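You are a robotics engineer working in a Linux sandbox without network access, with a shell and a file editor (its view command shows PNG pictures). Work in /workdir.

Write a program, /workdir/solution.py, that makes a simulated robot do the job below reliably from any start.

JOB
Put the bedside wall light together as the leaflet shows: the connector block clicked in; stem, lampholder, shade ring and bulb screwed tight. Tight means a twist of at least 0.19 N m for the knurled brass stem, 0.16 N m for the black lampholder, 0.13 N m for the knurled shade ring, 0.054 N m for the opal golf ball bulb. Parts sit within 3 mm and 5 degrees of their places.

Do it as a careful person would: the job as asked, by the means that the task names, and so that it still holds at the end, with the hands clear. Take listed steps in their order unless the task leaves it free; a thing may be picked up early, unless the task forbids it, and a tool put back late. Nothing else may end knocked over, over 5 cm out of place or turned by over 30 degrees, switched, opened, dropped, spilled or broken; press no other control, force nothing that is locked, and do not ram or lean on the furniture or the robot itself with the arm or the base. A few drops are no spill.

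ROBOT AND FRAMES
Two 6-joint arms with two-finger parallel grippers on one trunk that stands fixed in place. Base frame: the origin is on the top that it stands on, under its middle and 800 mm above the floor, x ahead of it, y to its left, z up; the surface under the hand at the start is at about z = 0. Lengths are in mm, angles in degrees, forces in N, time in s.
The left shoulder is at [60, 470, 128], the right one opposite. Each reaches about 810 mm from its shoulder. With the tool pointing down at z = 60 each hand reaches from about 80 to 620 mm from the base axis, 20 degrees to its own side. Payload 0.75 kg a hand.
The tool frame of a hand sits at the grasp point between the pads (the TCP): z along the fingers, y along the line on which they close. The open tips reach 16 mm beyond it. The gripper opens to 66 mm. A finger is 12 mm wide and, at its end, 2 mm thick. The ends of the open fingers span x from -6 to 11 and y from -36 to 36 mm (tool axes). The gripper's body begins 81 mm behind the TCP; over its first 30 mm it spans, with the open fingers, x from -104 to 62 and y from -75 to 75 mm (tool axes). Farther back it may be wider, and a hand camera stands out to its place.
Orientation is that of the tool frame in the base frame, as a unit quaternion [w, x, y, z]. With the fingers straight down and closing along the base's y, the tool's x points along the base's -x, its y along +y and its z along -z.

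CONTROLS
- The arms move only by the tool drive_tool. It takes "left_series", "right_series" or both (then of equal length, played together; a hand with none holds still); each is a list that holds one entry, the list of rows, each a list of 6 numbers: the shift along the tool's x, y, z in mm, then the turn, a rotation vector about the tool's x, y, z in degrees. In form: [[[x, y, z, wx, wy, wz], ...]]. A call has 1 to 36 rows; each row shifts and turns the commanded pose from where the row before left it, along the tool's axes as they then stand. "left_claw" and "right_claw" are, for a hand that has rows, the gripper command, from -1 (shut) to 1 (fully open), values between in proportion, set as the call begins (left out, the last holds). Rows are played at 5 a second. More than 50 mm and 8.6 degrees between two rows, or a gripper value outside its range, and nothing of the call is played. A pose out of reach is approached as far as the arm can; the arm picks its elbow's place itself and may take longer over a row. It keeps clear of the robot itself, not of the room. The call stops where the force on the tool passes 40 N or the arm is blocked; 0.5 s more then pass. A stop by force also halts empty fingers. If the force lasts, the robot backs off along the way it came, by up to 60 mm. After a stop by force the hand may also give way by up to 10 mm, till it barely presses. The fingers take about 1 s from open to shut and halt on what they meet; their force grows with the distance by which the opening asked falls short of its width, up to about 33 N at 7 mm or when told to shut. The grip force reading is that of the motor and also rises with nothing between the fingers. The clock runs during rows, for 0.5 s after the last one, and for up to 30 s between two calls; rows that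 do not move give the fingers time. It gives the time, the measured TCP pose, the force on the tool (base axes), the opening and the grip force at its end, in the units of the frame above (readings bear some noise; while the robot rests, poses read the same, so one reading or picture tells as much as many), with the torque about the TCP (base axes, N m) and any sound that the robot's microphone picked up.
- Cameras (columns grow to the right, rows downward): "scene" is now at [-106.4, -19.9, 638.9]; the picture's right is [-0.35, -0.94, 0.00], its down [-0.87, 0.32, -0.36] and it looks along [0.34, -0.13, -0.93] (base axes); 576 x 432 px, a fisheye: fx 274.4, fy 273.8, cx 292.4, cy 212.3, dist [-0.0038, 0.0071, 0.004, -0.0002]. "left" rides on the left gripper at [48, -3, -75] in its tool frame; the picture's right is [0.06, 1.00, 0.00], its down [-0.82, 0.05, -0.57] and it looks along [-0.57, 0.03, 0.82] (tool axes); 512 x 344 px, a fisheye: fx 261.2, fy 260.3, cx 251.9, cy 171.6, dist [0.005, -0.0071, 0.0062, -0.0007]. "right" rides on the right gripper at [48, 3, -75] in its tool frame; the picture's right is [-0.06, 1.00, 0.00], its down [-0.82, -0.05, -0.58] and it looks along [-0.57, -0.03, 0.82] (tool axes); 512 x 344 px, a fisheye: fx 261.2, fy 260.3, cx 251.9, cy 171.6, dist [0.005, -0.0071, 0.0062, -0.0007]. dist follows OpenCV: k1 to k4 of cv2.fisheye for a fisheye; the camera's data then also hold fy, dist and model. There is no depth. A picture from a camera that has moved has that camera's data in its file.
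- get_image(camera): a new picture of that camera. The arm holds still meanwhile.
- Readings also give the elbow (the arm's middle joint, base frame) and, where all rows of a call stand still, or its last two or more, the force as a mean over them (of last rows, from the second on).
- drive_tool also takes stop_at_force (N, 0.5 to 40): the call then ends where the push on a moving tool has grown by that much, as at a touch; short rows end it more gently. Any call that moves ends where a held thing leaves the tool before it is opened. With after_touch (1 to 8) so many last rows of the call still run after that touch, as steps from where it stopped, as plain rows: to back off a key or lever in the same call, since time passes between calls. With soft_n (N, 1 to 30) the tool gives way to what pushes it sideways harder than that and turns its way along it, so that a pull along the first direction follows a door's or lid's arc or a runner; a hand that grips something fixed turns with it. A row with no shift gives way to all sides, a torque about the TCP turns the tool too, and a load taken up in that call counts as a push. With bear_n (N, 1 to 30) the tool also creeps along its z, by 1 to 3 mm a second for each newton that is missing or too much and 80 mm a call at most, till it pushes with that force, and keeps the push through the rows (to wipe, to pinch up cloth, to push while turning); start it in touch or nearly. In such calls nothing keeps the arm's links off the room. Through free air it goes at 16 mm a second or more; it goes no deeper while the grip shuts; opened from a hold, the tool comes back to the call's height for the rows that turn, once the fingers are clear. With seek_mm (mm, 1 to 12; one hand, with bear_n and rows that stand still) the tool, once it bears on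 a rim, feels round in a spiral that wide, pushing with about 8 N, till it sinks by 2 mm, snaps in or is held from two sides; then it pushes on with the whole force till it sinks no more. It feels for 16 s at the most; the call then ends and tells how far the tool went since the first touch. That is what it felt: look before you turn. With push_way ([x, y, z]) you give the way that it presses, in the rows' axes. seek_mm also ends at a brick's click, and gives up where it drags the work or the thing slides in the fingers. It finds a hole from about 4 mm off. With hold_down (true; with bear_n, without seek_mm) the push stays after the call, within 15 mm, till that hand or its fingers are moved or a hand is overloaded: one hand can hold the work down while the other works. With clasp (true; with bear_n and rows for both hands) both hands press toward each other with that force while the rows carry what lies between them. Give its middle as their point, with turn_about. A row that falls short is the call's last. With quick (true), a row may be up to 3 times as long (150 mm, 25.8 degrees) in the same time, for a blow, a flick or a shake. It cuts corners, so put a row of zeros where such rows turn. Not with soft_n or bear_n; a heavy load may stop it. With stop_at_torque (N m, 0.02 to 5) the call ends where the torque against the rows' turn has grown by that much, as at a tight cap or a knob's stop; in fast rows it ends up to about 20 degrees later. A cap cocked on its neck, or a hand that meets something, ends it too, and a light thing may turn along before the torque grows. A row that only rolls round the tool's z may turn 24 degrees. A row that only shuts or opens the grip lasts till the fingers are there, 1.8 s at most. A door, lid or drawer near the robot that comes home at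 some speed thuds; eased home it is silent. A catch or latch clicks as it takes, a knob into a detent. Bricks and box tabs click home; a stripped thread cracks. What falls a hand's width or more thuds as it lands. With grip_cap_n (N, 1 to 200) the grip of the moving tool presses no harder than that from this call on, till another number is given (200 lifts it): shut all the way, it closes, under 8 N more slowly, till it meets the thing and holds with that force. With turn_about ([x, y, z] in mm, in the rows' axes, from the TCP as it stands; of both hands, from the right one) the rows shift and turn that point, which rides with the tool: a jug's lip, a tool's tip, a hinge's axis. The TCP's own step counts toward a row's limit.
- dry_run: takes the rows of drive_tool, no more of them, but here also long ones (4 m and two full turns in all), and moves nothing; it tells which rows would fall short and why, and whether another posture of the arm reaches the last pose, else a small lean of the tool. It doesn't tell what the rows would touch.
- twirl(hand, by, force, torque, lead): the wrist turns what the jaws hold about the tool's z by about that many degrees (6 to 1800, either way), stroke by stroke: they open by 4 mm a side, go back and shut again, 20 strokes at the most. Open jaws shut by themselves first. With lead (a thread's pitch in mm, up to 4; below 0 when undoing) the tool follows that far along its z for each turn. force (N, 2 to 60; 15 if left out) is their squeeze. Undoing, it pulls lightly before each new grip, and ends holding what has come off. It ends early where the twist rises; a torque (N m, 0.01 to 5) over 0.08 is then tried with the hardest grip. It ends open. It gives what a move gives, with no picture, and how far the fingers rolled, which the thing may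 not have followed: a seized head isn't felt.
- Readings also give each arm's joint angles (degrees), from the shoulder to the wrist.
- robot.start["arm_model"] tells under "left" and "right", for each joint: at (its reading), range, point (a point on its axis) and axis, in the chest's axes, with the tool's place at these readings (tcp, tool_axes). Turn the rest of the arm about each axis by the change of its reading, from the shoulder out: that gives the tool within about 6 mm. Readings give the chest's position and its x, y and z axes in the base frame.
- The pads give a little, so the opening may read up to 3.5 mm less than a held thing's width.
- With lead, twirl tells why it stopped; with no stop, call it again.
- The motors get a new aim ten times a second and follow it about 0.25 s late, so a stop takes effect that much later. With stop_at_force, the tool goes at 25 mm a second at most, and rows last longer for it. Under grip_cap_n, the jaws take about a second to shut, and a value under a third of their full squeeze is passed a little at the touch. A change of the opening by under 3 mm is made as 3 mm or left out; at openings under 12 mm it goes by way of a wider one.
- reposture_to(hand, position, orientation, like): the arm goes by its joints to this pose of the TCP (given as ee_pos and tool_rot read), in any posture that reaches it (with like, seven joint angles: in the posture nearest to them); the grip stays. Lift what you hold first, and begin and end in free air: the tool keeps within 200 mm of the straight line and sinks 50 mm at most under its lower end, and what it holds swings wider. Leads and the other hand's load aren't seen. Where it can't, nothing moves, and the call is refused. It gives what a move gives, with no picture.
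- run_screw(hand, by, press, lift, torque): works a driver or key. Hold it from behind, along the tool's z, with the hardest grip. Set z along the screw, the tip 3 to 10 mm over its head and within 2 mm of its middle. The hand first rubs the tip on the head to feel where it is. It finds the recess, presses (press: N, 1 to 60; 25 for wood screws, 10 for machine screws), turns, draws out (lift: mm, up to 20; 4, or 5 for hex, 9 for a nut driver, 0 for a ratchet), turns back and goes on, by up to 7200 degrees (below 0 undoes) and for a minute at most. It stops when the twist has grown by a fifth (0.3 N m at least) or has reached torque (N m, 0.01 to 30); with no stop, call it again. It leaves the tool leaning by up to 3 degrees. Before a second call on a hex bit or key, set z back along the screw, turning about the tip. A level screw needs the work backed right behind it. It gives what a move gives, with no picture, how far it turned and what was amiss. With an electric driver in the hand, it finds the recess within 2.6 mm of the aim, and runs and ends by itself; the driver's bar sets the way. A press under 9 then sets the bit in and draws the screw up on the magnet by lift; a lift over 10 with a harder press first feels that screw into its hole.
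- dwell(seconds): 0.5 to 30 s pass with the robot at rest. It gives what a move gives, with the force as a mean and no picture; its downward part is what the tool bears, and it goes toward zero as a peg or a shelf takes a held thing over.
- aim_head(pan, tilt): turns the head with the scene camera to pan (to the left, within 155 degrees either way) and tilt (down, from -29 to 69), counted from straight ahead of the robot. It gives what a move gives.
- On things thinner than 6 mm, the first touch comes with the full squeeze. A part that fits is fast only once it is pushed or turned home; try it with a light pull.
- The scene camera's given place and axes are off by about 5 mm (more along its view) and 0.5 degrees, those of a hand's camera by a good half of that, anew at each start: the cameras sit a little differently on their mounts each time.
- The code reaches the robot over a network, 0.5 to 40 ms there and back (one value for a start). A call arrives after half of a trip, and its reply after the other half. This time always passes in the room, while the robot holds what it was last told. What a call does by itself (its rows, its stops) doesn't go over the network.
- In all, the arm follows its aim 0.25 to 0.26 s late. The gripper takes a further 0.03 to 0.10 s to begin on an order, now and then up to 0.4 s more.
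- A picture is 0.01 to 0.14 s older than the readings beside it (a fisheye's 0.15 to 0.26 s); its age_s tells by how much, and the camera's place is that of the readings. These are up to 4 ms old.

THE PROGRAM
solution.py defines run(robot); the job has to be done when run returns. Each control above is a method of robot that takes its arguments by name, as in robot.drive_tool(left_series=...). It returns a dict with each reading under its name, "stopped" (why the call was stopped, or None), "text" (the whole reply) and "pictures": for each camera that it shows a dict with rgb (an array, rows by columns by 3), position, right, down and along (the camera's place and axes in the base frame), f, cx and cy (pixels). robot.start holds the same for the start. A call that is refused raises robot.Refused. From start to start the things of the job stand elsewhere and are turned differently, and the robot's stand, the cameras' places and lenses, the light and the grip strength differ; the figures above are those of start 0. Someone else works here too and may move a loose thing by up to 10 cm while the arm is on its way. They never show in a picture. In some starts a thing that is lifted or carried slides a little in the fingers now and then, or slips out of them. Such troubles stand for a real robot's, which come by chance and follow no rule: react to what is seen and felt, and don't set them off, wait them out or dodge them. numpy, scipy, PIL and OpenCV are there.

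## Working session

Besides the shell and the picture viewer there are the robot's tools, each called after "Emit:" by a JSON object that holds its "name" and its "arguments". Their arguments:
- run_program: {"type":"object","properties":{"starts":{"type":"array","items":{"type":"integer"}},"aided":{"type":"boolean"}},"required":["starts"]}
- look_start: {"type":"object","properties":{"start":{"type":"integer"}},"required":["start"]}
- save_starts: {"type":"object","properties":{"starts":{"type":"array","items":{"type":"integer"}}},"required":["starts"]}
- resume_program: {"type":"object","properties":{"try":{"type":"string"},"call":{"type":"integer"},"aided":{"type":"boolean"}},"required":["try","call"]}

Start 0 reads:
time: 0.0
left_ee_pos: [289.6, 15.8, 226.5]
left_tool_rot: [-0.003, 0.001, 1.0, 0.006]
left_wrist_force: [-0.8, 0.4, -1.2]
left_moment: [-0.02, -0.04, -0.01]
left_opening: 66.0
left_grasp_force: 0.2
left_joint angles: [63.1, 36.4, 0.0, 35.7, 0.1, 108.7, 63.0]
left_elbow: [162.0, 268.0, 333.9]
right_ee_pos: [365.6, -277.5, 229.1]
right_tool_rot: [-0.004, 0.0, 1.0, -0.002]
right_wrist_force: [0.4, -0.3, 0.1]
right_moment: [-0.02, -0.01, -0.01]
right_opening: 66.0
right_grasp_force: 0.1
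right_joint angles: [32.2, 0.7, 0.0, 89.1, 0.0, 90.8, 32.1]
right_elbow: [113.1, -436.0, 426.9]
chest position: [-0.0, -0.1, 128.1]
chest axes: [[1.0, -0.0002, 0.0], [0.0002, 1.0, 0.0], [0.0, 0.0, 1.0]]
head pan, tilt: [-20.4, 68.8]
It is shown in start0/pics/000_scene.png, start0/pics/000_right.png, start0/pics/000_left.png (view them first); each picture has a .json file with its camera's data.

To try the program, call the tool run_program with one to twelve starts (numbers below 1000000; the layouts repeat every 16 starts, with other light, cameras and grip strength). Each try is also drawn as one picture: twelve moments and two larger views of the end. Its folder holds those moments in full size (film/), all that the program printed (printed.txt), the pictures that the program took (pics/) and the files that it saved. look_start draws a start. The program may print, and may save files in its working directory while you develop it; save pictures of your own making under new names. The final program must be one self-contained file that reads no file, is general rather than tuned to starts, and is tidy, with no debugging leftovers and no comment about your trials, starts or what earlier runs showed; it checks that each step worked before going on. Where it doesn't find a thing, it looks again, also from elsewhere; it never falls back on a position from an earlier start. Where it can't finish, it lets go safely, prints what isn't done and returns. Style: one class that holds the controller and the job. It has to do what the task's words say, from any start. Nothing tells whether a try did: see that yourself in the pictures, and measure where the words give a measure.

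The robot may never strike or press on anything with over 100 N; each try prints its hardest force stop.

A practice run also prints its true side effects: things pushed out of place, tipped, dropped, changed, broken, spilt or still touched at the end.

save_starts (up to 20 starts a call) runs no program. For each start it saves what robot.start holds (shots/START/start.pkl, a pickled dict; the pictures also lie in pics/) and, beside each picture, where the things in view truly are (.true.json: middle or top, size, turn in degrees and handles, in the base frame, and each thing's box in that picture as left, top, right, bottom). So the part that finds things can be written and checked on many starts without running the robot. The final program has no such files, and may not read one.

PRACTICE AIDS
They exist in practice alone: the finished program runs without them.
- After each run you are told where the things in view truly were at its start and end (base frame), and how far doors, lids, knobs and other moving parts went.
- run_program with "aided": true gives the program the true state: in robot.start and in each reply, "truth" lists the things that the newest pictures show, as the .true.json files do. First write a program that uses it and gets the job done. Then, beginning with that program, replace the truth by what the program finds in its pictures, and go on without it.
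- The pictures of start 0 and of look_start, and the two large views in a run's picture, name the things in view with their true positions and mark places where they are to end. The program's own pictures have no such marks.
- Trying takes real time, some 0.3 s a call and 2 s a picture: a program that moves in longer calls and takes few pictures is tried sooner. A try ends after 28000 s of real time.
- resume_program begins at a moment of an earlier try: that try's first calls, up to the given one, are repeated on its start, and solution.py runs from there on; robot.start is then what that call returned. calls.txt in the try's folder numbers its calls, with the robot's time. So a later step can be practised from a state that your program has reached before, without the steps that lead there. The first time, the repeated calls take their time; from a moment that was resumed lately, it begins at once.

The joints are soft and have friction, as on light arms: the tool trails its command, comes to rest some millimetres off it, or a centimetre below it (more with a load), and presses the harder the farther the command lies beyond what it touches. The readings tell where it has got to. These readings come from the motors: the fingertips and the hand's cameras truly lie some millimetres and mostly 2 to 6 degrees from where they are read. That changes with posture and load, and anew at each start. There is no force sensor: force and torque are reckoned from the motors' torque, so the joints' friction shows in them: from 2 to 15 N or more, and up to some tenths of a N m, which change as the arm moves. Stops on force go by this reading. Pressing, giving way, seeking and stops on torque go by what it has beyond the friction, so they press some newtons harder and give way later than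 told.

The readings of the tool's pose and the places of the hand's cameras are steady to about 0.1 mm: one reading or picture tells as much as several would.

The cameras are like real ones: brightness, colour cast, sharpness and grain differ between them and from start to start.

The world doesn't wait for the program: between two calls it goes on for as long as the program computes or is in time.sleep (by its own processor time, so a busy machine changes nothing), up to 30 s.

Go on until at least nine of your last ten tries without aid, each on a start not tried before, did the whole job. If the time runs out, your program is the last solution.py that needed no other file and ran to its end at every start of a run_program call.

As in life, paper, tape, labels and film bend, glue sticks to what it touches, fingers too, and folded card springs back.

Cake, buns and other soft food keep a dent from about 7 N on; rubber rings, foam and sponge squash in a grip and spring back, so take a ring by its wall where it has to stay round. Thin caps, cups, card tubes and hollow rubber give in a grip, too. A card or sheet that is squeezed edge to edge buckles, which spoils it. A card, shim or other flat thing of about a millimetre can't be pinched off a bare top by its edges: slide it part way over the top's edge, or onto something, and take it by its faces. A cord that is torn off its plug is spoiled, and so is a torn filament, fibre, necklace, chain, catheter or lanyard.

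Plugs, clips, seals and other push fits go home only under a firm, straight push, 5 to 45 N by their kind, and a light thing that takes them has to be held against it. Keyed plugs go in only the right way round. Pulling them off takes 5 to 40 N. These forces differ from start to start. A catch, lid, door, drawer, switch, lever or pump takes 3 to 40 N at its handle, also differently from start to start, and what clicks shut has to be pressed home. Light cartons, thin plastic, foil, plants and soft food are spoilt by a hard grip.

```bash
cd /workdir; ls -laR . | head -60; nproc; free -g; python3 -c "import cv2, scipy, numpy; print(cv2.__version__, scipy.__version__, numpy.__version__)"; python3 --version; pip list 2>/dev/null | head -50
```

```text
.:
total 16
drwxr-xr-x  4 agent agent 4096 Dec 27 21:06 .
drwxr-xr-x 22 root  root  4096 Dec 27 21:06 ..
drwxr-xr-x  2 agent agent 4096 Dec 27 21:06 pics
drwxr-xr-x  3 agent agent 4096 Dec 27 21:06 start0

./pics:
total 8
drwxr-xr-x 2 agent agent 4096 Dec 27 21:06 .
drwxr-xr-x 4 agent agent 4096 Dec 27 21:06 ..

./start0:
total 12
drwxr-xr-x 3 agent agent 4096 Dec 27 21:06 .
drwxr-xr-x 4 agent agent 4096 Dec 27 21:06 ..
drwxr-xr-x 2 agent agent 4096 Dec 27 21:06 pics

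./start0/pics:
total 968
drwxr-xr-x 2 agent agent   4096 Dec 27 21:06 .
drwxr-xr-x 3 agent agent   4096 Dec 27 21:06 ..
-rw-r--r-- 1 agent agent    268 Jan  1  1970 000_left.json
-rw-r--r-- 1 agent agent 282857 Jan  1  1970 000_left.png
-rw-r--r-- 1 agent agent    273 Jan  1  1970 000_right.json
-rw-r--r-- 1 agent agent 278038 Jan  1  1970 000_right.png
-rw-r--r-- 1 agent agent    272 Jan  1  1970 000_scene.json
-rw-r--r-- 1 agent agent 404932 Jan  1  1970 000_scene.png
2
               total        used        free      shared  buff/cache   available
Mem:               3           0           3           0           0           3
Swap:              0           0           0
4.12.0 1.16.1 2.3.5
Python 3.13.15
```

View /workdir/start0/pics/000_scene.png

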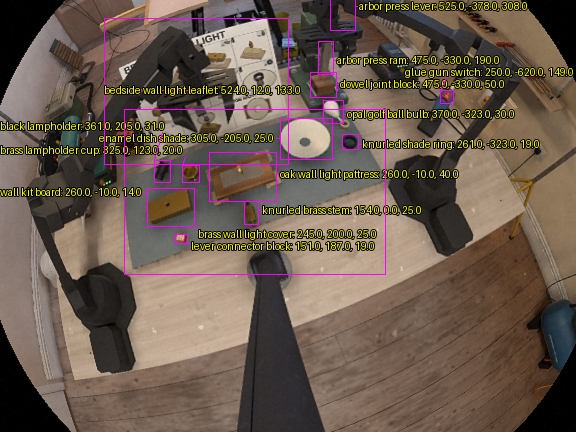

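View /workdir/start0/pics/000_right.png

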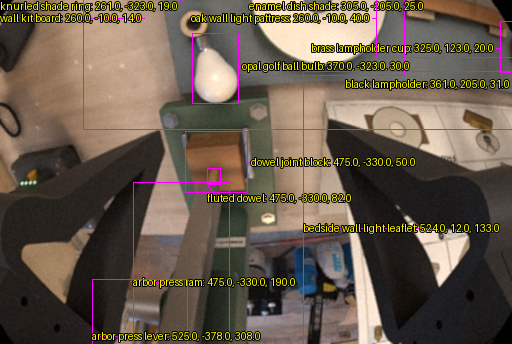

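View /workdir/start0/pics/000_left.png

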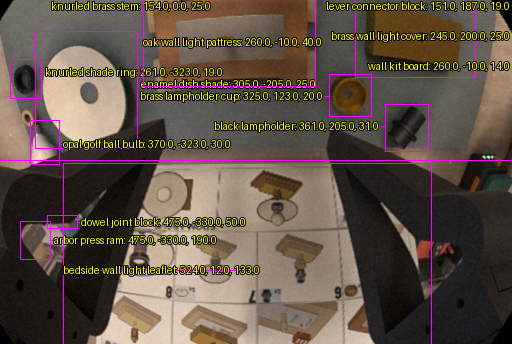

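Emit:
{"name": "save_starts", "arguments": {"starts": [0,1,2,3,4,5,6,7,8,9,10,11,12,13,14,15]}}

```text
shots/0: start.pkl, pics/000_scene.true.json, pics/000_right.true.json, pics/000_left.true.json
shots/1: start.pkl, pics/000_scene.true.json, pics/000_right.true.json, pics/000_left.true.json
shots/2: start.pkl, pics/000_scene.true.json, pics/000_right.true.json, pics/000_left.true.json
shots/3: start.pkl, pics/000_scene.true.json, pics/000_right.true.json, pics/000_left.true.json
shots/4: start.pkl, pics/000_scene.true.json, pics/000_right.true.json, pics/000_left.true.json
shots/5: start.pkl, pics/000_scene.true.json, pics/000_right.true.json, pics/000_left.true.json
shots/6: start.pkl, pics/000_scene.true.json, pics/000_right.true.json, pics/000_left.true.json
shots/7: start.pkl, pics/000_scene.true.json, pics/000_right.true.json, pics/000_left.true.json
shots/8: start.pkl, pics/000_scene.true.json, pics/000_right.true.json, pics/000_left.true.json
shots/9: start.pkl, pics/000_scene.true.json, pics/000_right.true.json, pics/000_left.true.json
shots/10: start.pkl, pics/000_scene.true.json, pics/000_right.true.json, pics/000_left.true.json
shots/11: start.pkl, pics/000_scene.true.json, pics/000_right.true.json, pics/000_left.true.json
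shots/12: start.pkl, pics/000_scene.true.json, pics/000_right.true.json, pics/000_left.true.json
shots/13: start.pkl, pics/000_scene.true.json, pics/000_right.true.json, pics/000_left.true.json
shots/14: start.pkl, pics/000_scene.true.json, pics/000_right.true.json, pics/000_left.true.json
start 15: the simulator could not run this start; take another
```

```bash
cd /workdir; cat start0/pics/*.json; ls -R shots | head -40
```

```text
{"position": [242.3, 12.1, 301.0], "right": [-0.0592, 0.9982, 0.0112], "down": [0.821, 0.0424, 0.5694], "along": [0.5679, 0.0429, -0.822], "f": 261.2, "cx": 251.9, "cy": 171.6, "fy": 260.3, "dist": [0.005, -0.0071, 0.0062, -0.0007], "model": "fisheye", "age_s": 0.206}{"position": [318.6, -274.1, 304.0], "right": [0.0583, 0.9983, -0.0058], "down": [0.8208, -0.0446, 0.5696], "along": [0.5683, -0.038, -0.8219], "f": 261.2, "cx": 251.9, "cy": 171.6, "fy": 260.3, "dist": [0.005, -0.0071, 0.0062, -0.0007], "model": "fisheye", "age_s": 0.199}{"position": [-106.4, -19.9, 638.9], "right": [-0.3481, -0.9375, 0.0], "down": [-0.8738, 0.3244, -0.3624], "along": [0.3397, -0.1261, -0.932], "f": 274.4, "cx": 292.4, "cy": 212.3, "fy": 273.8, "dist": [-0.0038, 0.0071, 0.004, -0.0002], "model": "fisheye", "age_s": 0.185}shots:
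0
1
10
11
12
13
14
2
3
4
5
6
7
8
9

shots/0:
pics
start.pkl

shots/0/pics:
000_left.json
000_left.png
000_left.true.json
000_right.json
000_right.png
000_right.true.json
000_scene.json
000_scene.png
000_scene.true.json

shots/1:
pics
start.pkl

shots/1/pics:
000_left.json
000_left.png
000_left.true.json
```

```bash
cd /workdir; cat shots/0/pics/000_scene.true.json; echo; python3 -c "
import pickle
d=pickle.load(open('shots/0/start.pkl','rb'))
for k,v in d.items():
    if k=='pictures':
        for c,p in v.items(): print(c,{a:(b if a!='rgb' else b.shape) for a,b in p.items()})
    else: print(k,repr(v))
"
```

```text
{"time_s": 0.0, "things": [{"name": "brass wall light cover", "centre": [245.0, 200.0, 25.0], "size": [120.0, 56.0, 26.0], "yaw": -90.0, "tilt": 0, "foot_top_z": [12.0, 38.0], "box": [147, 188, 194, 226]}, {"name": "brass lampholder cup", "centre": [325.0, 123.0, 20.0], "size": [44.0, 44.0, 16.0], "yaw": -23.0, "tilt": 0, "foot_top_z": [12.0, 28.0], "box": [182, 165, 199, 182]}, {"name": "enamel dish shade", "centre": [305.0, -205.0, 25.0], "size": [140.0, 140.0, 25.0], "yaw": -90.0, "tilt": 0, "foot_top_z": [12.0, 37.0], "box": [280, 118, 332, 159]}, {"name": "lever connector block", "centre": [151.0, 187.0, 19.0], "size": [24.0, 18.0, 14.0], "yaw": -117.0, "tilt": 0, "foot_top_z": [12.0, 26.0], "box": [175, 234, 187, 243]}, {"name": "knurled brass stem", "centre": [154.0, 0.0, 25.0], "size": [25.0, 25.0, 55.0], "yaw": -1.0, "tilt": 90, "foot_top_z": [12.0, 37.0], "box": [244, 201, 258, 224]}, {"name": "black lampholder", "centre": [361.0, 205.0, 31.0], "size": [40.0, 40.0, 50.0], "yaw": 139.0, "tilt": 102, "foot_top_z": [6.0, 56.0], "box": [154, 160, 170, 182]}, {"name": "knurled shade ring", "centre": [261.0, -323.0, 19.0], "size": [43.0, 43.0, 13.0], "yaw":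 -8.0, "tilt": 0, "foot_top_z": [12.0, 25.0], "box": [342, 134, 358, 149]}, {"name": "opal golf ball bulb", "centre": [370.0, -323.0, 30.0], "size": [45.0, 45.0, 76.0], "yaw": 170.0, "tilt": 75, "foot_top_z": [-4.0, 64.0], "box": [323, 100, 343, 123]}, {"name": "arbor press ram", "centre": [475.0, -330.0, 190.0], "moves": "slides", "axis": [0.0, 0.0, -1.0], "now": -0.0, "shut_open": [0.0, 40.0], "box": [318, 41, 333, 74]}, {"name": "fluted dowel", "centre": [475.0, -330.0, 82.0], "moves": "slides", "axis": [0.0, 0.0, -1.0], "now": 0.0, "shut_open": [0.0, 25.0]}, {"name": "arbor press lever", "centre": [525.0, -378.0, 308.0], "handles": [[542.0, -380.0, 410.0]], "moves": "turns", "axis": [0.0, -1.0, 0.0], "pivot": [510.0, -380.0, 215.0], "now": -0.0, "shut_open": [0.0, 100.0], "box": [330, -40, 355, 30]}, {"name": "oak wall light pattress", "centre": [260.0, -10.0, 40.0], "size": [160.0, 90.0, 56.0], "yaw": -90.0, "tilt": 0, "foot_top_z": [12.0, 68.0], "box": [209, 152, 276, 201]}, {"name": "dowel joint block", "centre": [475.0, -330.0, 50.0], "size": [60.0, 60.0, 40.0], "yaw": -90.0, "tilt": 0, "foot_top_z": [30.0, 70.0], "box": [310, 72, 336, 97]}, {"name": "wall kit board", "centre": [260.0, -10.0, 14.0], "size": [720.0, 280.0, 28.0], "yaw": -90.0, "tilt": 0, "foot_top_z": [0.0, 28.0], "box": [124, 109, 385, 274]}, {"name": "bedside wall light leaflet", "centre": [524.0, 12.0, 133.0], "size": [420.0, 193.0, 265.0], "yaw": -90.0, "tilt": 0, "foot_top_z": [0.0, 265.0], "box": [104, 18, 288, 164]}, {"name": "glue gun switch", "centre": [250.0, -620.0, 149.0], "handles": [[254.0, -628.0, 155.0]], "moves": "turns", "axis": [0.87, 0.5, 0.0], "pivot": [250.0, -620.0, 146.0], "now": -8.0, "shut_open": [-8.0, 8.0], "box": [440, 90, 453, 103]}]}
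stopped None
text 'time: 0.0\nleft_ee_pos: [289.6, 15.8, 226.5]\nleft_tool_rot: [-0.003, 0.001, 1.0, 0.006]\nleft_wrist_force: [-0.8, 0.4, -1.2]\nleft_moment: [-0.02, -0.04, -0.01]\nleft_opening: 66.0\nleft_grasp_force: 0.2\nleft_joint angles: [63.1, 36.4, 0.0, 35.7, 0.1, 108.7, 63.0]\nleft_elbow: [162.0, 268.0, 333.9]\nright_ee_pos: [365.6, -277.5, 229.1]\nright_tool_rot: [-0.004, 0.0, 1.0, -0.002]\nright_wrist_force: [0.4, -0.3, 0.1]\nright_moment: [-0.02, -0.01, -0.01]\nright_opening: 66.0\nright_grasp_force: 0.1\nright_joint angles: [32.2, 0.7, 0.0, 89.1, 0.0, 90.8, 32.1]\nright_elbow: [113.1, -436.0, 426.9]\nchest position: [-0.0, -0.1, 128.1]\nchest axes: [[1.0, -0.0002, 0.0], [0.0002, 1.0, 0.0], [0.0, 0.0, 1.0]]\nhead pan, tilt: [-20.4, 68.8]'
time 0.0
left_ee_pos [289.6, 15.8, 226.5]
left_tool_rot [-0.003, 0.001, 1.0, 0.006]
left_wrist_force [-0.8, 0.4, -1.2]
left_moment [-0.02, -0.04, -0.01]
left_opening 66.0
left_grasp_force 0.2
left_joint angles [63.1, 36.4, 0.0, 35.7, 0.1, 108.7, 63.0]
left_elbow [162.0, 268.0, 333.9]
right_ee_pos [365.6, -277.5, 229.1]
right_tool_rot [-0.004, 0.0, 1.0, -0.002]
right_wrist_force [0.4, -0.3, 0.1]
right_moment [-0.02, -0.01, -0.01]
right_opening 66.0
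right_grasp_force 0.1
right_joint angles [32.2, 0.7, 0.0, 89.1, 0.0, 90.8, 32.1]
right_elbow [113.1, -436.0, 426.9]
chest position [-0.0, -0.1, 128.1]
chest axes [[1.0, -0.0002, 0.0], [0.0002, 1.0, 0.0], [0.0, 0.0, 1.0]]
head pan, tilt [-20.4, 68.8]
scene {'position': array([-106.4,  -19.9,  638.9]), 'right': array([-0.3481, -0.9375,  0.    ]), 'down': array([-0.8738,  0.3244, -0.3624]), 'along': array([ 0.3397, -0.1261, -0.932 ]), 'f': 274.4, 'cx': 292.4, 'cy': 212.3, 'fy': 273.8, 'dist': array([-0.0038,  0.0071,  0.004 , -0.0002]), 'model': 'fisheye', 'age_s': 0.185, 'rgb': (432, 576, 3)}
right {'position': array([ 318.6, -274.1,  304. ]), 'right': array([ 0.0583,  0.9983, -0.0058]), 'down': array([ 0.8208, -0.0446,  0.5696]), 'along': array([ 0.5683, -0.038 , -0.8219]), 'f': 261.2, 'cx': 251.9, 'cy': 171.6, 'fy': 260.3, 'dist': array([ 0.005 , -0.0071,  0.0062, -0.0007]), 'model': 'fisheye', 'age_s': 0.199, 'rgb': (344, 512, 3)}
left {'position': array([242.3,  12.1, 301. ]), 'right': array([-0.0592,  0.9982,  0.0112]), 'down': array([0.821 , 0.0424, 0.5694]), 'along': array([ 0.5679,  0.0429, -0.822 ]), 'f': 261.2, 'cx': 251.9, 'cy': 171.6, 'fy': 260.3, 'dist': array([ 0.005 , -0.0071,  0.0062, -0.0007]), 'model': 'fisheye', 'age_s': 0.206, 'rgb': (344, 512, 3)}
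arm_model {'left': {'at': [63.13, 36.44, 0.0, 35.66, 0.1, 108.7, 63.04], 'range': [[-175.0, 175.0], [-104.0, 70.0], [0.0, 0.0], [2.0, 178.0], [-175.0, 175.0], [-105.0, 126.0], [-175.0, 175.0]], 'point': [[60.0, 470.0, -48.0], [60.0, 470.0, 0.0], [60.0, 470.0, 0.0], [162.2, 268.3, 206.0], [248.2, 98.5, 267.4], [291.2, 13.6, 298.2], [290.4, 14.9, 193.4]], 'axis': [[0.0, 0.0, -1.0], [0.8921, 0.4519, 0.0], [0.0, 0.0, 0.0], [0.8921, 0.4519, 0.0], [-0.4301, 0.8489, -0.3072], [0.8923, 0.4515, -0.0016], [0.0078, -0.0118, 0.9999]], 'slides': [False, False, False, False, False, False, False], 'tcp': [289.7, 16.0, 98.4], 'tool_axes': [[-1.0, 0.0013, 0.007], [0.0014, 0.9999, 0.0118], [-0.007, 0.0118, -0.9999]]}, 'right': {'at': [32.22, 0.67, 0.0, 89.06, 0.02, 90.77, 32.14], 'range': [[-175.0, 175.0], [-104.0, 70.0], [0.0, 0.0], [2.0, 178.0], [-175.0, 175.0], [-105.0, 126.0], [-175.0, 175.0]], 'point': [[60.0, -470.0, -48.0], [60.0, -470.0, 0.0], [60.0, -470.0, 0.0], [113.4, -436.4, 299.3], [282.6, -329.8, 300.2], [367.2, -276.4, 300.7], [366.4, -276.9, 196.0]], 'axis': [[0.0, 0.0, 1.0], [-0.5331, 0.8461, 0.0], [0.0, 0.0, 0.0], [-0.5331, 0.8461, 0.0], [0.846, 0.5331, 0.0046], [-0.5331, 0.8461, 0.0004], [-0.0077, -0.0043, -1.0]], 'slides': [False, False, False, False, False, False, False], 'tcp': [365.7, -277.3, 101.0], 'tool_axes': [[-1.0, -0.0005, 0.0069], [-0.0006, 1.0, -0.0043], [-0.0069, -0.0043, -1.0]]}}
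```

```bash
cd /workdir; python3 -c "
import json
for s in range(15):
    d=json.load(open(f'shots/{s}/pics/000_scene.true.json'))
    print('---',s)
    for t in d['things']:
        if 'size' in t: print('  ',t['name'],t['centre'],t['size'],t['yaw'],t['tilt'])
        else: print('  ',t['name'],t['centre'])
" | awk '{print}' | grep -v -E "arbor|dowel|glue" | head -190
python3 -c "
from PIL import Image
ims=[Image.open(f'/workdir/shots/{s}/pics/000_scene.png') for s in range(6)]
W=Image.new('RGB',(576*3,432*2))
for i,m in enumerate(ims): W.paste(m,((i%3)*576,(i//3)*432))
W.save('/tmp/a.png')
"
```

```text
--- 0
   brass wall light cover [245.0, 200.0, 25.0] [120.0, 56.0, 26.0] -90.0 0
   brass lampholder cup [325.0, 123.0, 20.0] [44.0, 44.0, 16.0] -23.0 0
   enamel dish shade [305.0, -205.0, 25.0] [140.0, 140.0, 25.0] -90.0 0
   lever connector block [151.0, 187.0, 19.0] [24.0, 18.0, 14.0] -117.0 0
   knurled brass stem [154.0, 0.0, 25.0] [25.0, 25.0, 55.0] -1.0 90
   black lampholder [361.0, 205.0, 31.0] [40.0, 40.0, 50.0] 139.0 102
   knurled shade ring [261.0, -323.0, 19.0] [43.0, 43.0, 13.0] -8.0 0
   opal golf ball bulb [370.0, -323.0, 30.0] [45.0, 45.0, 76.0] 170.0 75
   oak wall light pattress [260.0, -10.0, 40.0] [160.0, 90.0, 56.0] -90.0 0
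   wall kit board [260.0, -10.0, 14.0] [720.0, 280.0, 28.0] -90.0 0
   bedside wall light leaflet [524.0, 12.0, 133.0] [420.0, 193.0, 265.0] -90.0 0
--- 1
   brass wall light cover [295.0, 150.0, 25.0] [120.0, 56.0, 26.0] -90.0 0
   brass lampholder cup [414.0, -69.0, 20.0] [44.0, 44.0, 16.0] -148.0 0
   enamel dish shade [355.0, -255.0, 25.0] [140.0, 140.0, 25.0] -90.0 0
   lever connector block [237.0, 212.0, 19.0] [24.0, 18.0, 14.0] 155.0 0
   knurled brass stem [236.0, 155.0, 25.0] [25.0, 25.0, 55.0] 102.0 90
   black lampholder [414.0, 156.0, 31.0] [40.0, 40.0, 50.0] -85.0 102
   knurled shade ring [228.0, -149.0, 19.0] [43.0, 43.0, 13.0] -91.0 0
   opal golf ball bulb [317.0, -378.0, 30.0] [45.0, 45.0, 76.0] -152.0 72
   drill driver chuck [387.0, 360.0, 208.0]
   oak wall light pattress [310.0, -60.0, 40.0] [160.0, 90.0, 56.0] -90.0 0
--- 2
   brass wall light cover [295.0, 150.0, 25.0] [120.0, 56.0, 26.0] -90.0 0
   brass lampholder cup [398.0, 4.0, 20.0] [44.0, 44.0, 16.0] -92.0 0
   enamel dish shade [355.0, -255.0, 25.0] [140.0, 140.0, 25.0] -90.0 0
   lever connector block [211.0, -12.0, 19.0] [24.0, 18.0, 14.0] 98.0 0
   knurled brass stem [219.0, 193.0, 25.0] [25.0, 25.0, 55.0] -166.0 90
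   black lampholder [425.0, 195.0, 31.0] [40.0, 40.0, 50.0] 27.0 102
   knurled shade ring [238.0, -213.0, 19.0] [43.0, 43.0, 13.0] -166.0 0
   opal golf ball bulb [411.0, -391.0, 30.0] [45.0, 45.0, 76.0] 53.0 72
   drill driver chuck [387.0, 360.0, 208.0]
   oak wall light pattress [310.0, -60.0, 40.0] [160.0, 90.0, 56.0] -90.0 0
   wall kit board [310.0, -60.0, 14.0] [720.0, 280.0, 28.0] -90.0 0
   drill driver trigger [482.0, 360.0, 160.0]
   drill driver direction switch [512.0, 356.0, 175.0]
   drill driver [495.0, 360.0, 144.0] [66.0, 174.0, 182.0] 90.0 180
   laser level switch [590.0, 250.0, 88.0]
--- 3
   brass wall light cover [257.0, 160.0, 25.0] [120.0, 56.0, 26.0] 98.0 0
   brass lampholder cup [335.0, 150.0, 20.0] [44.0, 44.0, 16.0] -90.0 0
   enamel dish shade [305.0, -205.0, 25.0] [140.0, 140.0, 25.0] -90.0 0
   lever connector block [172.0, 269.0, 19.0] [24.0, 18.0, 14.0] -147.0 0
   knurled brass stem [189.0, 205.0, 25.0] [25.0, 25.0, 55.0] 11.0 90
   black lampholder [357.0, 209.0, 31.0] [40.0, 40.0, 50.0] -57.0 102
   knurled shade ring [180.0, -170.0, 19.0] [43.0, 43.0, 13.0] -90.0 0
   opal golf ball bulb [395.0, -330.0, 35.0] [45.0, 45.0, 76.0] 123.0 93
   oak wall light pattress [260.0, -10.0, 40.0] [160.0, 90.0, 56.0] -90.0 0
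   wall kit board [260.0, -10.0, 14.0] [720.0, 280.0, 28.0] -90.0 0
   drill driver chuck [337.0, 410.0, 208.0]
   bedside wall light leaflet [536.0, -14.0, 133.0] [420.0, 193.0, 265.0] -92.0 0
   laser level switch [540.0, 300.0, 88.0]
   drill driver trigger [432.0, 410.0, 160.0]
--- 4
   brass wall light cover [268.0, 207.0, 25.0] [120.0, 56.0, 26.0] 162.0 0
   brass lampholder cup [364.0, -47.0, 20.0] [44.0, 44.0, 16.0] 162.0 0
   enamel dish shade [305.0, -205.0, 25.0] [140.0, 140.0, 25.0] -90.0 0
   lever connector block [176.0, 15.0, 19.0] [24.0, 18.0, 14.0] 170.0 0
   knurled brass stem [175.0, 225.0, 40.0] [25.0, 25.0, 55.0] -90.0 0
   black lampholder [266.0, 98.0, 31.0] [40.0, 40.0, 50.0] -25.0 103
   knurled shade ring [143.0, -162.0, 19.0] [43.0, 43.0, 13.0] 24.0 0
   opal golf ball bulb [393.0, -331.0, 36.0] [45.0, 45.0, 76.0] -165.0 95
   drill driver chuck [337.0, 410.0, 208.0]
   oak wall light pattress [260.0, -10.0, 40.0] [160.0, 90.0, 56.0] -90.0 0
   drill driver trigger [432.0, 410.0, 160.0]
   drill driver direction switch [462.0, 406.0, 175.0]
   drill driver [445.0, 410.0, 144.0] [66.0, 174.0, 182.0] 90.0 180
   wall kit board [260.0, -10.0, 14.0] [720.0, 280.0, 28.0] -90.0 0
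   laser level switch [540.0, 300.0, 88.0]
   bedside wall light leaflet [528.0, 4.0, 133.0] [420.0, 193.0, 265.0] -87.0 0
--- 5
   brass wall light cover [306.0, 285.0, 25.0] [120.0, 56.0, 26.0] -84.0 0
   brass lampholder cup [377.0, 217.0, 20.0] [44.0, 44.0, 16.0] -7.0 0
   enamel dish shade [355.0, -105.0, 25.0] [140.0, 140.0, 25.0] -90.0 0
   lever connector block [206.0, 187.0, 19.0] [24.0, 18.0, 14.0] -164.0 0
   knurled brass stem [229.0, 271.0, 25.0] [25.0, 25.0, 55.0] 144.0 90
   black lampholder [429.0, 350.0, 31.0] [40.0, 40.0, 50.0] 45.0 102
   knurled shade ring [230.0, -70.0, 19.0] [43.0, 43.0, 13.0] -90.0 0
   opal golf ball bulb [444.0, -395.0, 18.0] [45.0, 45.0, 76.0] 140.0 72
   drill driver chuck [387.0, 510.0, 208.0]
   oak wall light pattress [310.0, 90.0, 40.0] [160.0, 90.0, 56.0] -90.0 0
   wall kit board [310.0, 90.0, 14.0] [720.0, 280.0, 28.0] -90.0 0
   drill driver trigger [482.0, 510.0, 160.0]
   drill driver direction switch [512.0, 506.0, 175.0]
   drill driver [495.0, 510.0, 144.0] [66.0, 174.0, 182.0] 90.0 180
   bedside wall light leaflet [563.0, 88.0, 133.0] [420.0, 193.0, 265.0] -89.0 0
   laser level switch [590.0, 400.0, 88.0]
--- 6
   brass wall light cover [245.0, 200.0, 25.0] [120.0, 56.0, 26.0] -90.0 0
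   brass lampholder cup [367.0, 92.0, 20.0] [44.0, 44.0, 16.0] 90.0 0
   enamel dish shade [305.0, -205.0, 25.0] [140.0, 140.0, 25.0] -90.0 0
   lever connector block [158.0, 21.0, 19.0] [24.0, 18.0, 14.0] 0.0 0
   knurled brass stem [184.0, -33.0, 25.0] [25.0, 25.0, 55.0] -107.0 90
   black lampholder [324.0, 199.0, 31.0] [40.0, 40.0, 50.0] -129.0 102
   knurled shade ring [116.0, -153.0, 17.0] [43.0, 43.0, 13.0] -110.0 33
   opal golf ball bulb [390.0, -375.0, 35.0] [45.0, 45.0, 76.0] 145.0 92
   oak wall light pattress [260.0, -10.0, 40.0] [160.0, 90.0, 56.0] -90.0 0
   bedside wall light leaflet [528.0, -26.0, 133.0] [420.0, 193.0, 265.0] -88.0 0
   wall kit board [260.0, -10.0, 14.0] [720.0, 280.0, 28.0] -90.0 0
   laser level switch [540.0, 300.0, 88.0]
--- 7
   brass wall light cover [253.0, 237.0, 25.0] [120.0, 56.0, 26.0] -75.0 0
   brass lampholder cup [253.0, 114.0, 20.0] [44.0, 44.0, 16.0] 41.0 0
   enamel dish shade [305.0, -205.0, 25.0] [140.0, 140.0, 25.0] -90.0 0
   lever connector block [183.0, -55.0, 19.0] [24.0, 18.0, 14.0] 6.0 0
   knurled brass stem [162.0, 205.0, 25.0] [25.0, 25.0, 55.0] 67.0 90
   black lampholder [345.0, -57.0, 31.0] [40.0, 40.0, 50.0] -65.0 102
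   knurled shade ring [114.0, -157.0, 16.0] [43.0, 43.0, 13.0] -120.0 28
   opal golf ball bulb [292.0, -316.0, 30.0] [45.0, 45.0, 76.0] 56.0 72
   oak wall light pattress [260.0, -10.0, 40.0] [160.0, 90.0, 56.0] -90.0 0
   drill driver chuck [337.0, 410.0, 208.0]
   wall kit board [260.0, -10.0, 14.0] [720.0, 280.0, 28.0] -90.0 0
   bedside wall light leaflet [535.0, -6.0, 133.0] [420.0, 193.0, 265.0] -89.0 0
   drill driver trigger [432.0, 410.0, 160.0]
   drill driver direction switch [462.0, 406.0, 175.0]
   drill driver [445.0, 410.0, 144.0] [66.0, 174.0, 182.0] 90.0 180
   laser level [529.0, 300.0, 43.0] [74.0, 91.0, 85.0] -90.0 0
--- 8
   brass wall light cover [295.0, 250.0, 25.0] [120.0, 56.0, 26.0] -90.0 0
   brass lampholder cup [410.0, 58.0, 20.0] [44.0, 44.0, 16.0] -89.0 0
   enamel dish shade [355.0, -155.0, 25.0] [140.0, 140.0, 25.0] -90.0 0
   lever connector block [210.0, 223.0, 19.0] [24.0, 18.0, 14.0] 25.0 0
   knurled brass stem [237.0, 83.0, 25.0] [25.0, 25.0, 55.0] -155.0 90
   black lampholder [371.0, 278.0, 31.0] [40.0, 40.0, 50.0] 139.0 102
   knurled shade ring [196.0, -111.0, 19.0] [43.0, 43.0, 13.0] 37.0 0
   opal golf ball bulb [310.0, -319.0, 27.0] [45.0, 45.0, 76.0] -150.0 60
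   drill driver chuck [387.0, 460.0, 208.0]
   oak wall light pattress [310.0, 40.0, 40.0] [160.0, 90.0, 56.0] -90.0 0
   wall kit board [310.0, 40.0, 14.0] [720.0, 280.0, 28.0] -90.0 0
   drill driver trigger [482.0, 460.0, 160.0]
   drill driver direction switch [512.0, 456.0, 175.0]
   drill driver [495.0, 460.0, 144.0] [66.0, 174.0, 182.0] 90.0 180
--- 9
   brass wall light cover [350.0, 190.0, 25.0] [120.0, 56.0, 26.0] 8.0 0
   brass lampholder cup [408.0, 73.0, 20.0] [44.0, 44.0, 16.0] -44.0 0
   enamel dish shade [355.0, -155.0, 25.0] [140.0, 140.0, 25.0] -90.0 0
   lever connector block [236.0, 67.0, 19.0] [24.0, 18.0, 14.0] 140.0 0
   knurled brass stem [236.0, 136.0, 25.0] [25.0, 25.0, 55.0] 37.0 90
   black lampholder [427.0, 260.0, 31.0] [40.0, 40.0, 50.0] -97.0 102
   knurled shade ring [193.0, -110.0, 19.0] [43.0, 43.0, 13.0] -123.0 0
   opal golf ball bulb [325.0, -298.0, 35.0] [45.0, 45.0, 76.0] -171.0 90
   oak wall light pattress [310.0, 40.0, 40.0] [160.0, 90.0, 56.0] -90.0 0
   wall kit board [310.0, 40.0, 14.0] [720.0, 280.0, 28.0] -90.0 0
   bedside wall light leaflet [566.0, 49.0, 133.0] [420.0, 193.0, 265.0] -90.0 0
   drill driver chuck [387.0, 460.0, 208.0]
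   drill driver trigger [482.0, 460.0, 160.0]
--- 10
   brass wall light cover [245.0, 200.0, 25.0] [120.0, 56.0, 26.0] -90.0 0
   brass lampholder cup [354.0, -29.0, 20.0] [44.0, 44.0, 16.0] 3.0 0
   enamel dish shade [305.0, -205.0, 25.0] [140.0, 140.0, 25.0] -90.0 0
   lever connector block [171.0, 110.0, 19.0] [24.0, 18.0, 14.0] -10.0 0
   knurled brass stem [180.0, 275.0, 24.0] [25.0, 25.0, 55.0] 3.0 90
   black lampholder [371.0, 69.0, 31.0] [40.0, 40.0, 50.0] -60.0 102
   knurled shade ring [145.0, -155.0, 19.0] [43.0, 43.0, 13.0] -40.0 0
   opal golf ball bulb [364.0, -356.0, 30.0] [45.0, 45.0, 76.0] -81.0 72
   drill driver chuck [337.0, 410.0, 208.0]
   drill driver direction switch [462.0, 406.0, 175.0]
   drill driver [445.0, 410.0, 144.0] [66.0, 174.0, 182.0] 90.0 180
   oak wall light pattress [260.0, -10.0, 40.0] [160.0, 90.0, 56.0] -90.0 0
   laser level switch [540.0, 300.0, 88.0]
   wall kit board [260.0, -10.0, 14.0] [720.0, 280.0, 28.0] -90.0 0
   bedside wall light leaflet [525.0, 6.0, 133.0] [420.0, 193.0, 265.0] -90.0 0
--- 11
   brass wall light cover [307.0, 212.0, 25.0] [120.0, 56.0, 26.0] 83.0 0
   brass lampholder cup [428.0, 205.0, 20.0] [44.0, 44.0, 16.0] 93.0 0
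   enamel dish shade [355.0, -155.0, 25.0] [140.0, 140.0, 25.0] -90.0 0
   lever connector block [289.0, 307.0, 19.0] [24.0, 18.0, 14.0] -2.0 0
   knurled brass stem [227.0, 140.0, 24.0] [25.0, 25.0, 55.0] 46.0 90
   black lampholder [392.0, 289.0, 31.0] [40.0, 40.0, 50.0] -126.0 102
   knurled shade ring [243.0, -88.0, 19.0] [43.0, 43.0, 13.0] -76.0 0
   opal golf ball bulb [321.0, -311.0, 30.0] [45.0, 45.0, 76.0] -91.0 72
   oak wall light pattress [310.0, 40.0, 40.0] [160.0, 90.0, 56.0] -90.0 0
   drill driver chuck [387.0, 460.0, 208.0]
   wall kit board [310.0, 40.0, 14.0] [720.0, 280.0, 28.0] -90.0 0
   drill driver trigger [482.0, 460.0, 160.0]
   drill driver direction switch [512.0, 456.0, 175.0]
   drill driver [495.0, 460.0, 144.0] [66.0, 174.0, 182.0] 90.0 180
   bedside wall light leaflet [581.0, 64.0, 133.0] [420.0, 193.0, 265.0] -87.0 0
   laser level switch [590.0, 350.0, 88.0]
--- 12
   brass wall light cover [365.0, 42.0, 25.0] [120.0, 56.0, 26.0] -83.0 0
   brass lampholder cup [225.0, 176.0, 20.0] [44.0, 44.0, 16.0] 83.0 0
   enamel dish shade [288.0, -191.0, 25.0] [140.0, 140.0, 25.0] 86.0 0
   lever connector block [164.0, 19.0, 19.0] [24.0, 18.0, 14.0] -169.0 0
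   knurled brass stem [171.0, 279.0, 25.0] [25.0, 25.0, 55.0] -9.0 90
   black lampholder [366.0, 241.0, 31.0] [40.0, 40.0, 50.0] -54.0 102
   knurled shade ring [129.0, -145.0, 19.0] [43.0, 43.0, 13.0] 144.0 0
   opal golf ball bulb [391.0, -322.0, 29.0] [45.0, 45.0, 76.0] -73.0 71
   oak wall light pattress [260.0, -10.0, 40.0] [160.0, 90.0, 56.0] -90.0 0
```

View /tmp/a.png

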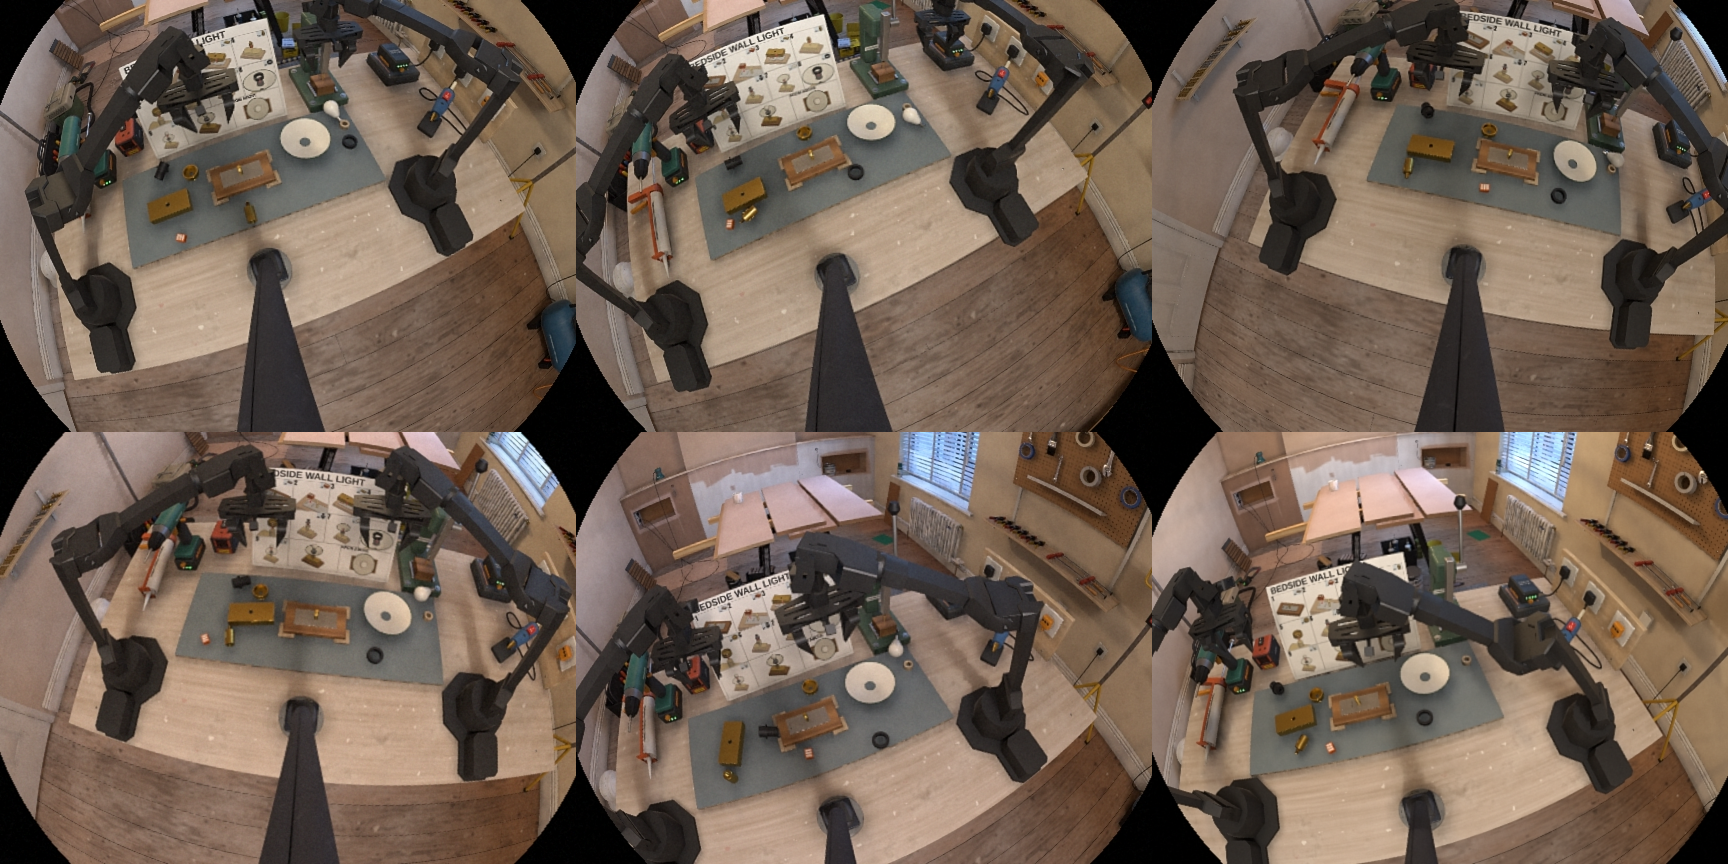

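Emit:
{"name": "look_start", "arguments": {"start": 3}}

```text
time: 0.0
left_ee_pos: [329.1, 129.8, 227.2]
left_tool_rot: [-0.007, 0.001, 1.0, 0.007]
left_wrist_force: [0.1, 0.2, 0.5]
left_moment: [0.04, 0.03, -0.01]
left_opening: 66.1
left_grasp_force: 0.2
left_joint angles: [51.6, 15.7, 0.0, 69.3, 0.2, 96.1, 51.5]
left_elbow: [146.2, 360.8, 401.2]
right_ee_pos: [330.5, -126.0, 251.6]
right_tool_rot: [-0.003, 0.0, 1.0, -0.004]
right_wrist_force: [0.0, 0.2, 1.2]
right_moment: [-0.04, 0.0, -0.02]
right_opening: 66.1
right_grasp_force: 0.0
right_joint angles: [51.8, 17.0, 0.0, 62.6, 0.1, 101.0, 51.7]
right_elbow: [150.0, -356.0, 397.1]
chest position: [-0.1, -0.1, 128.1]
chest axes: [[1.0, -0.0002, 0.0], [0.0002, 1.0, 0.0], [0.0, 0.0, 1.0]]
head pan, tilt: [6.7, 65.3]
pictures: runs/002_start3/pics/000_scene.png, runs/002_start3/pics/000_right.png, runs/002_start3/pics/000_left.png
```

```bash
cd /workdir; python3 -c "
import json
for s in range(12,15):
    d=json.load(open(f'shots/{s}/pics/000_scene.true.json'))
    print('---',s)
    for t in d['things']:
        if 'size' in t: print('  ',t['name'],t['centre'],t['size'],t['yaw'],t['tilt'])
        else: print('  ',t['name'],t['centre'])
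import pickle
for s in range(15):
    d=pickle.load(open(f'shots/{s}/start.pkl','rb'))
    print(s,d['left_ee_pos'],d['right_ee_pos'],d['head pan, tilt'],d['pictures']['scene']['position'],d['pictures']['scene']['f'],d['pictures']['left']['f'], d['chest position'])
"
```

```text
--- 12
   brass wall light cover [365.0, 42.0, 25.0] [120.0, 56.0, 26.0] -83.0 0
   brass lampholder cup [225.0, 176.0, 20.0] [44.0, 44.0, 16.0] 83.0 0
   enamel dish shade [288.0, -191.0, 25.0] [140.0, 140.0, 25.0] 86.0 0
   lever connector block [164.0, 19.0, 19.0] [24.0, 18.0, 14.0] -169.0 0
   knurled brass stem [171.0, 279.0, 25.0] [25.0, 25.0, 55.0] -9.0 90
   black lampholder [366.0, 241.0, 31.0] [40.0, 40.0, 50.0] -54.0 102
   knurled shade ring [129.0, -145.0, 19.0] [43.0, 43.0, 13.0] 144.0 0
   opal golf ball bulb [391.0, -322.0, 29.0] [45.0, 45.0, 76.0] -73.0 71
   oak wall light pattress [260.0, -10.0, 40.0] [160.0, 90.0, 56.0] -90.0 0
   arbor press ram [475.0, -330.0, 190.0]
   wall kit board [260.0, -10.0, 14.0] [720.0, 280.0, 28.0] -90.0 0
   drill driver chuck [337.0, 410.0, 208.0]
   bedside wall light leaflet [535.0, 15.0, 133.0] [420.0, 193.0, 265.0] -88.0 0
   fluted dowel [475.0, -330.0, 82.0]
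   drill driver direction switch [462.0, 406.0, 175.0]
   laser level switch [540.0, 300.0, 88.0]
--- 13
   brass wall light cover [305.0, 283.0, 25.0] [120.0, 56.0, 26.0] -114.0 0
   brass lampholder cup [398.0, 99.0, 20.0] [44.0, 44.0, 16.0] -119.0 0
   enamel dish shade [355.0, -105.0, 25.0] [140.0, 140.0, 25.0] -90.0 0
   lever connector block [213.0, 373.0, 19.0] [24.0, 18.0, 14.0] 155.0 0
   knurled brass stem [221.0, 303.0, 25.0] [25.0, 25.0, 55.0] 166.0 90
   black lampholder [397.0, 276.0, 31.0] [40.0, 40.0, 50.0] 143.0 102
   knurled shade ring [216.0, 1.0, 19.0] [43.0, 43.0, 13.0] -179.0 0
   opal golf ball bulb [333.0, -413.0, 18.0] [45.0, 45.0, 76.0] 149.0 72
   drill driver chuck [387.0, 510.0, 208.0]
   oak wall light pattress [310.0, 90.0, 40.0] [160.0, 90.0, 56.0] -90.0 0
   wall kit board [310.0, 90.0, 14.0] [720.0, 280.0, 28.0] -90.0 0
   drill driver trigger [482.0, 510.0, 160.0]
   drill driver direction switch [512.0, 506.0, 175.0]
   drill driver [495.0, 510.0, 144.0] [66.0, 174.0, 182.0] 90.0 180
   laser level switch [590.0, 400.0, 88.0]
   bedside wall light leaflet [560.0, 90.0, 133.0] [420.0, 193.0, 265.0] -90.0 0
--- 14
   brass wall light cover [245.0, 200.0, 25.0] [120.0, 56.0, 26.0] -90.0 0
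   brass lampholder cup [372.0, 142.0, 20.0] [44.0, 44.0, 16.0] -96.0 0
   enamel dish shade [305.0, -205.0, 25.0] [140.0, 140.0, 25.0] -90.0 0
   lever connector block [177.0, 239.0, 19.0] [24.0, 18.0, 14.0] -23.0 0
   knurled brass stem [168.0, 58.0, 25.0] [25.0, 25.0, 55.0] -70.0 90
   black lampholder [335.0, -47.0, 31.0] [40.0, 40.0, 50.0] -175.0 102
   knurled shade ring [153.0, -133.0, 19.0] [43.0, 43.0, 13.0] 79.0 0
   opal golf ball bulb [357.0, -367.0, 27.0] [45.0, 45.0, 76.0] -152.0 62
   arbor press ram [475.0, -330.0, 190.0]
   arbor press lever [525.0, -378.0, 308.0]
   fluted dowel [475.0, -330.0, 82.0]
   glue gun switch [250.0, -620.0, 149.0]
   spare battery release button [461.0, -625.0, 65.0]
   dowel joint block [475.0, -330.0, 50.0] [60.0, 60.0, 40.0] -90.0 0
   oak wall light pattress [260.0, -10.0, 40.0] [160.0, 90.0, 56.0] -90.0 0
   spare battery [520.0, -625.0, 77.0] [72.0, 110.0, 52.0] -90.0 0
0 [289.6, 15.8, 226.5] [365.6, -277.5, 229.1] [-20.4, 68.8] [-106.4  -19.9  638.9] 274.4 261.2 [-0.0, -0.1, 128.1]
1 [336.4, 111.1, 227.3] [395.6, -470.5, 223.5] [-25.5, 68.8] [-108.3  -24.7  638.8] 274.4 261.2 [-0.1, 0.0, 128.2]
2 [331.9, 125.2, 226.7] [317.7, -156.6, 255.5] [13.2, 68.8] [-104.3   13.1  638.8] 274.4 261.2 [0.0, 0.0, 128.2]
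3 [329.1, 129.8, 227.2] [330.5, -126.0, 251.6] [6.7, 65.3] [-98.7   7.2 642.4] 274.4 261.2 [-0.1, -0.1, 128.1]
4 [315.0, 162.8, 250.1] [270.1, -105.0, 282.6] [-23.7, 47.9] [-85.6 -32.6 664.4] 274.4 261.2 [0.1, -0.0, 128.2]
5 [353.7, 314.2, 290.3] [290.2, -1.7, 225.4] [-17.2, 49.3] [-83.6 -23.7 662.4] 274.4 261.2 [-0.1, 0.0, 127.9]
6 [345.0, 81.6, 226.1] [348.0, -232.0, 228.8] [9.4, 68.8] [-103.6    9.4  638.9] 274.4 261.2 [-0.2, -0.1, 128.1]
7 [328.1, 133.8, 227.5] [273.2, -96.5, 277.9] [-29.1, 55.1] [-95.4 -36.  654.5] 274.4 261.2 [-0.1, 0.1, 128.0]
8 [356.3, 219.4, 227.5] [340.1, -97.6, 227.0] [-19.6, 68.8] [-106.2  -19.2  638.9] 274.4 261.2 [0.0, -0.0, 127.9]
9 [315.9, 160.8, 248.6] [331.1, -125.5, 227.1] [-28.3, 51.9] [-91.9 -36.7 658.8] 274.4 261.2 [0.0, 0.1, 127.8]
10 [362.7, 210.1, 228.1] [335.3, -114.4, 226.9] [16.6, 55.7] [-89.6  21.  653.9] 274.4 261.2 [-0.0, 0.0, 128.0]
11 [361.6, 211.3, 228.1] [279.4, -78.4, 227.1] [-16.8, 42.4] [-77.7 -24.8 672.3] 274.4 261.2 [-0.1, -0.0, 128.0]
12 [322.0, 147.2, 227.9] [335.5, -112.9, 227.1] [12.3, 48.2] [-80.8  17.3 664. ] 274.4 261.2 [0.0, 0.0, 128.0]
13 [358.2, 303.2, 272.3] [290.6, 1.3, 228.2] [-20.1, 45.7] [-81.8 -28.5 667.5] 274.4 261.2 [0.1, -0.1, 128.0]
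14 [338.8, 102.9, 226.1] [395.8, -469.8, 224.5] [-15.0, 62.7] [-97.2 -16.9 645.3] 274.4 261.2 [-0.0, -0.0, 127.9]
```

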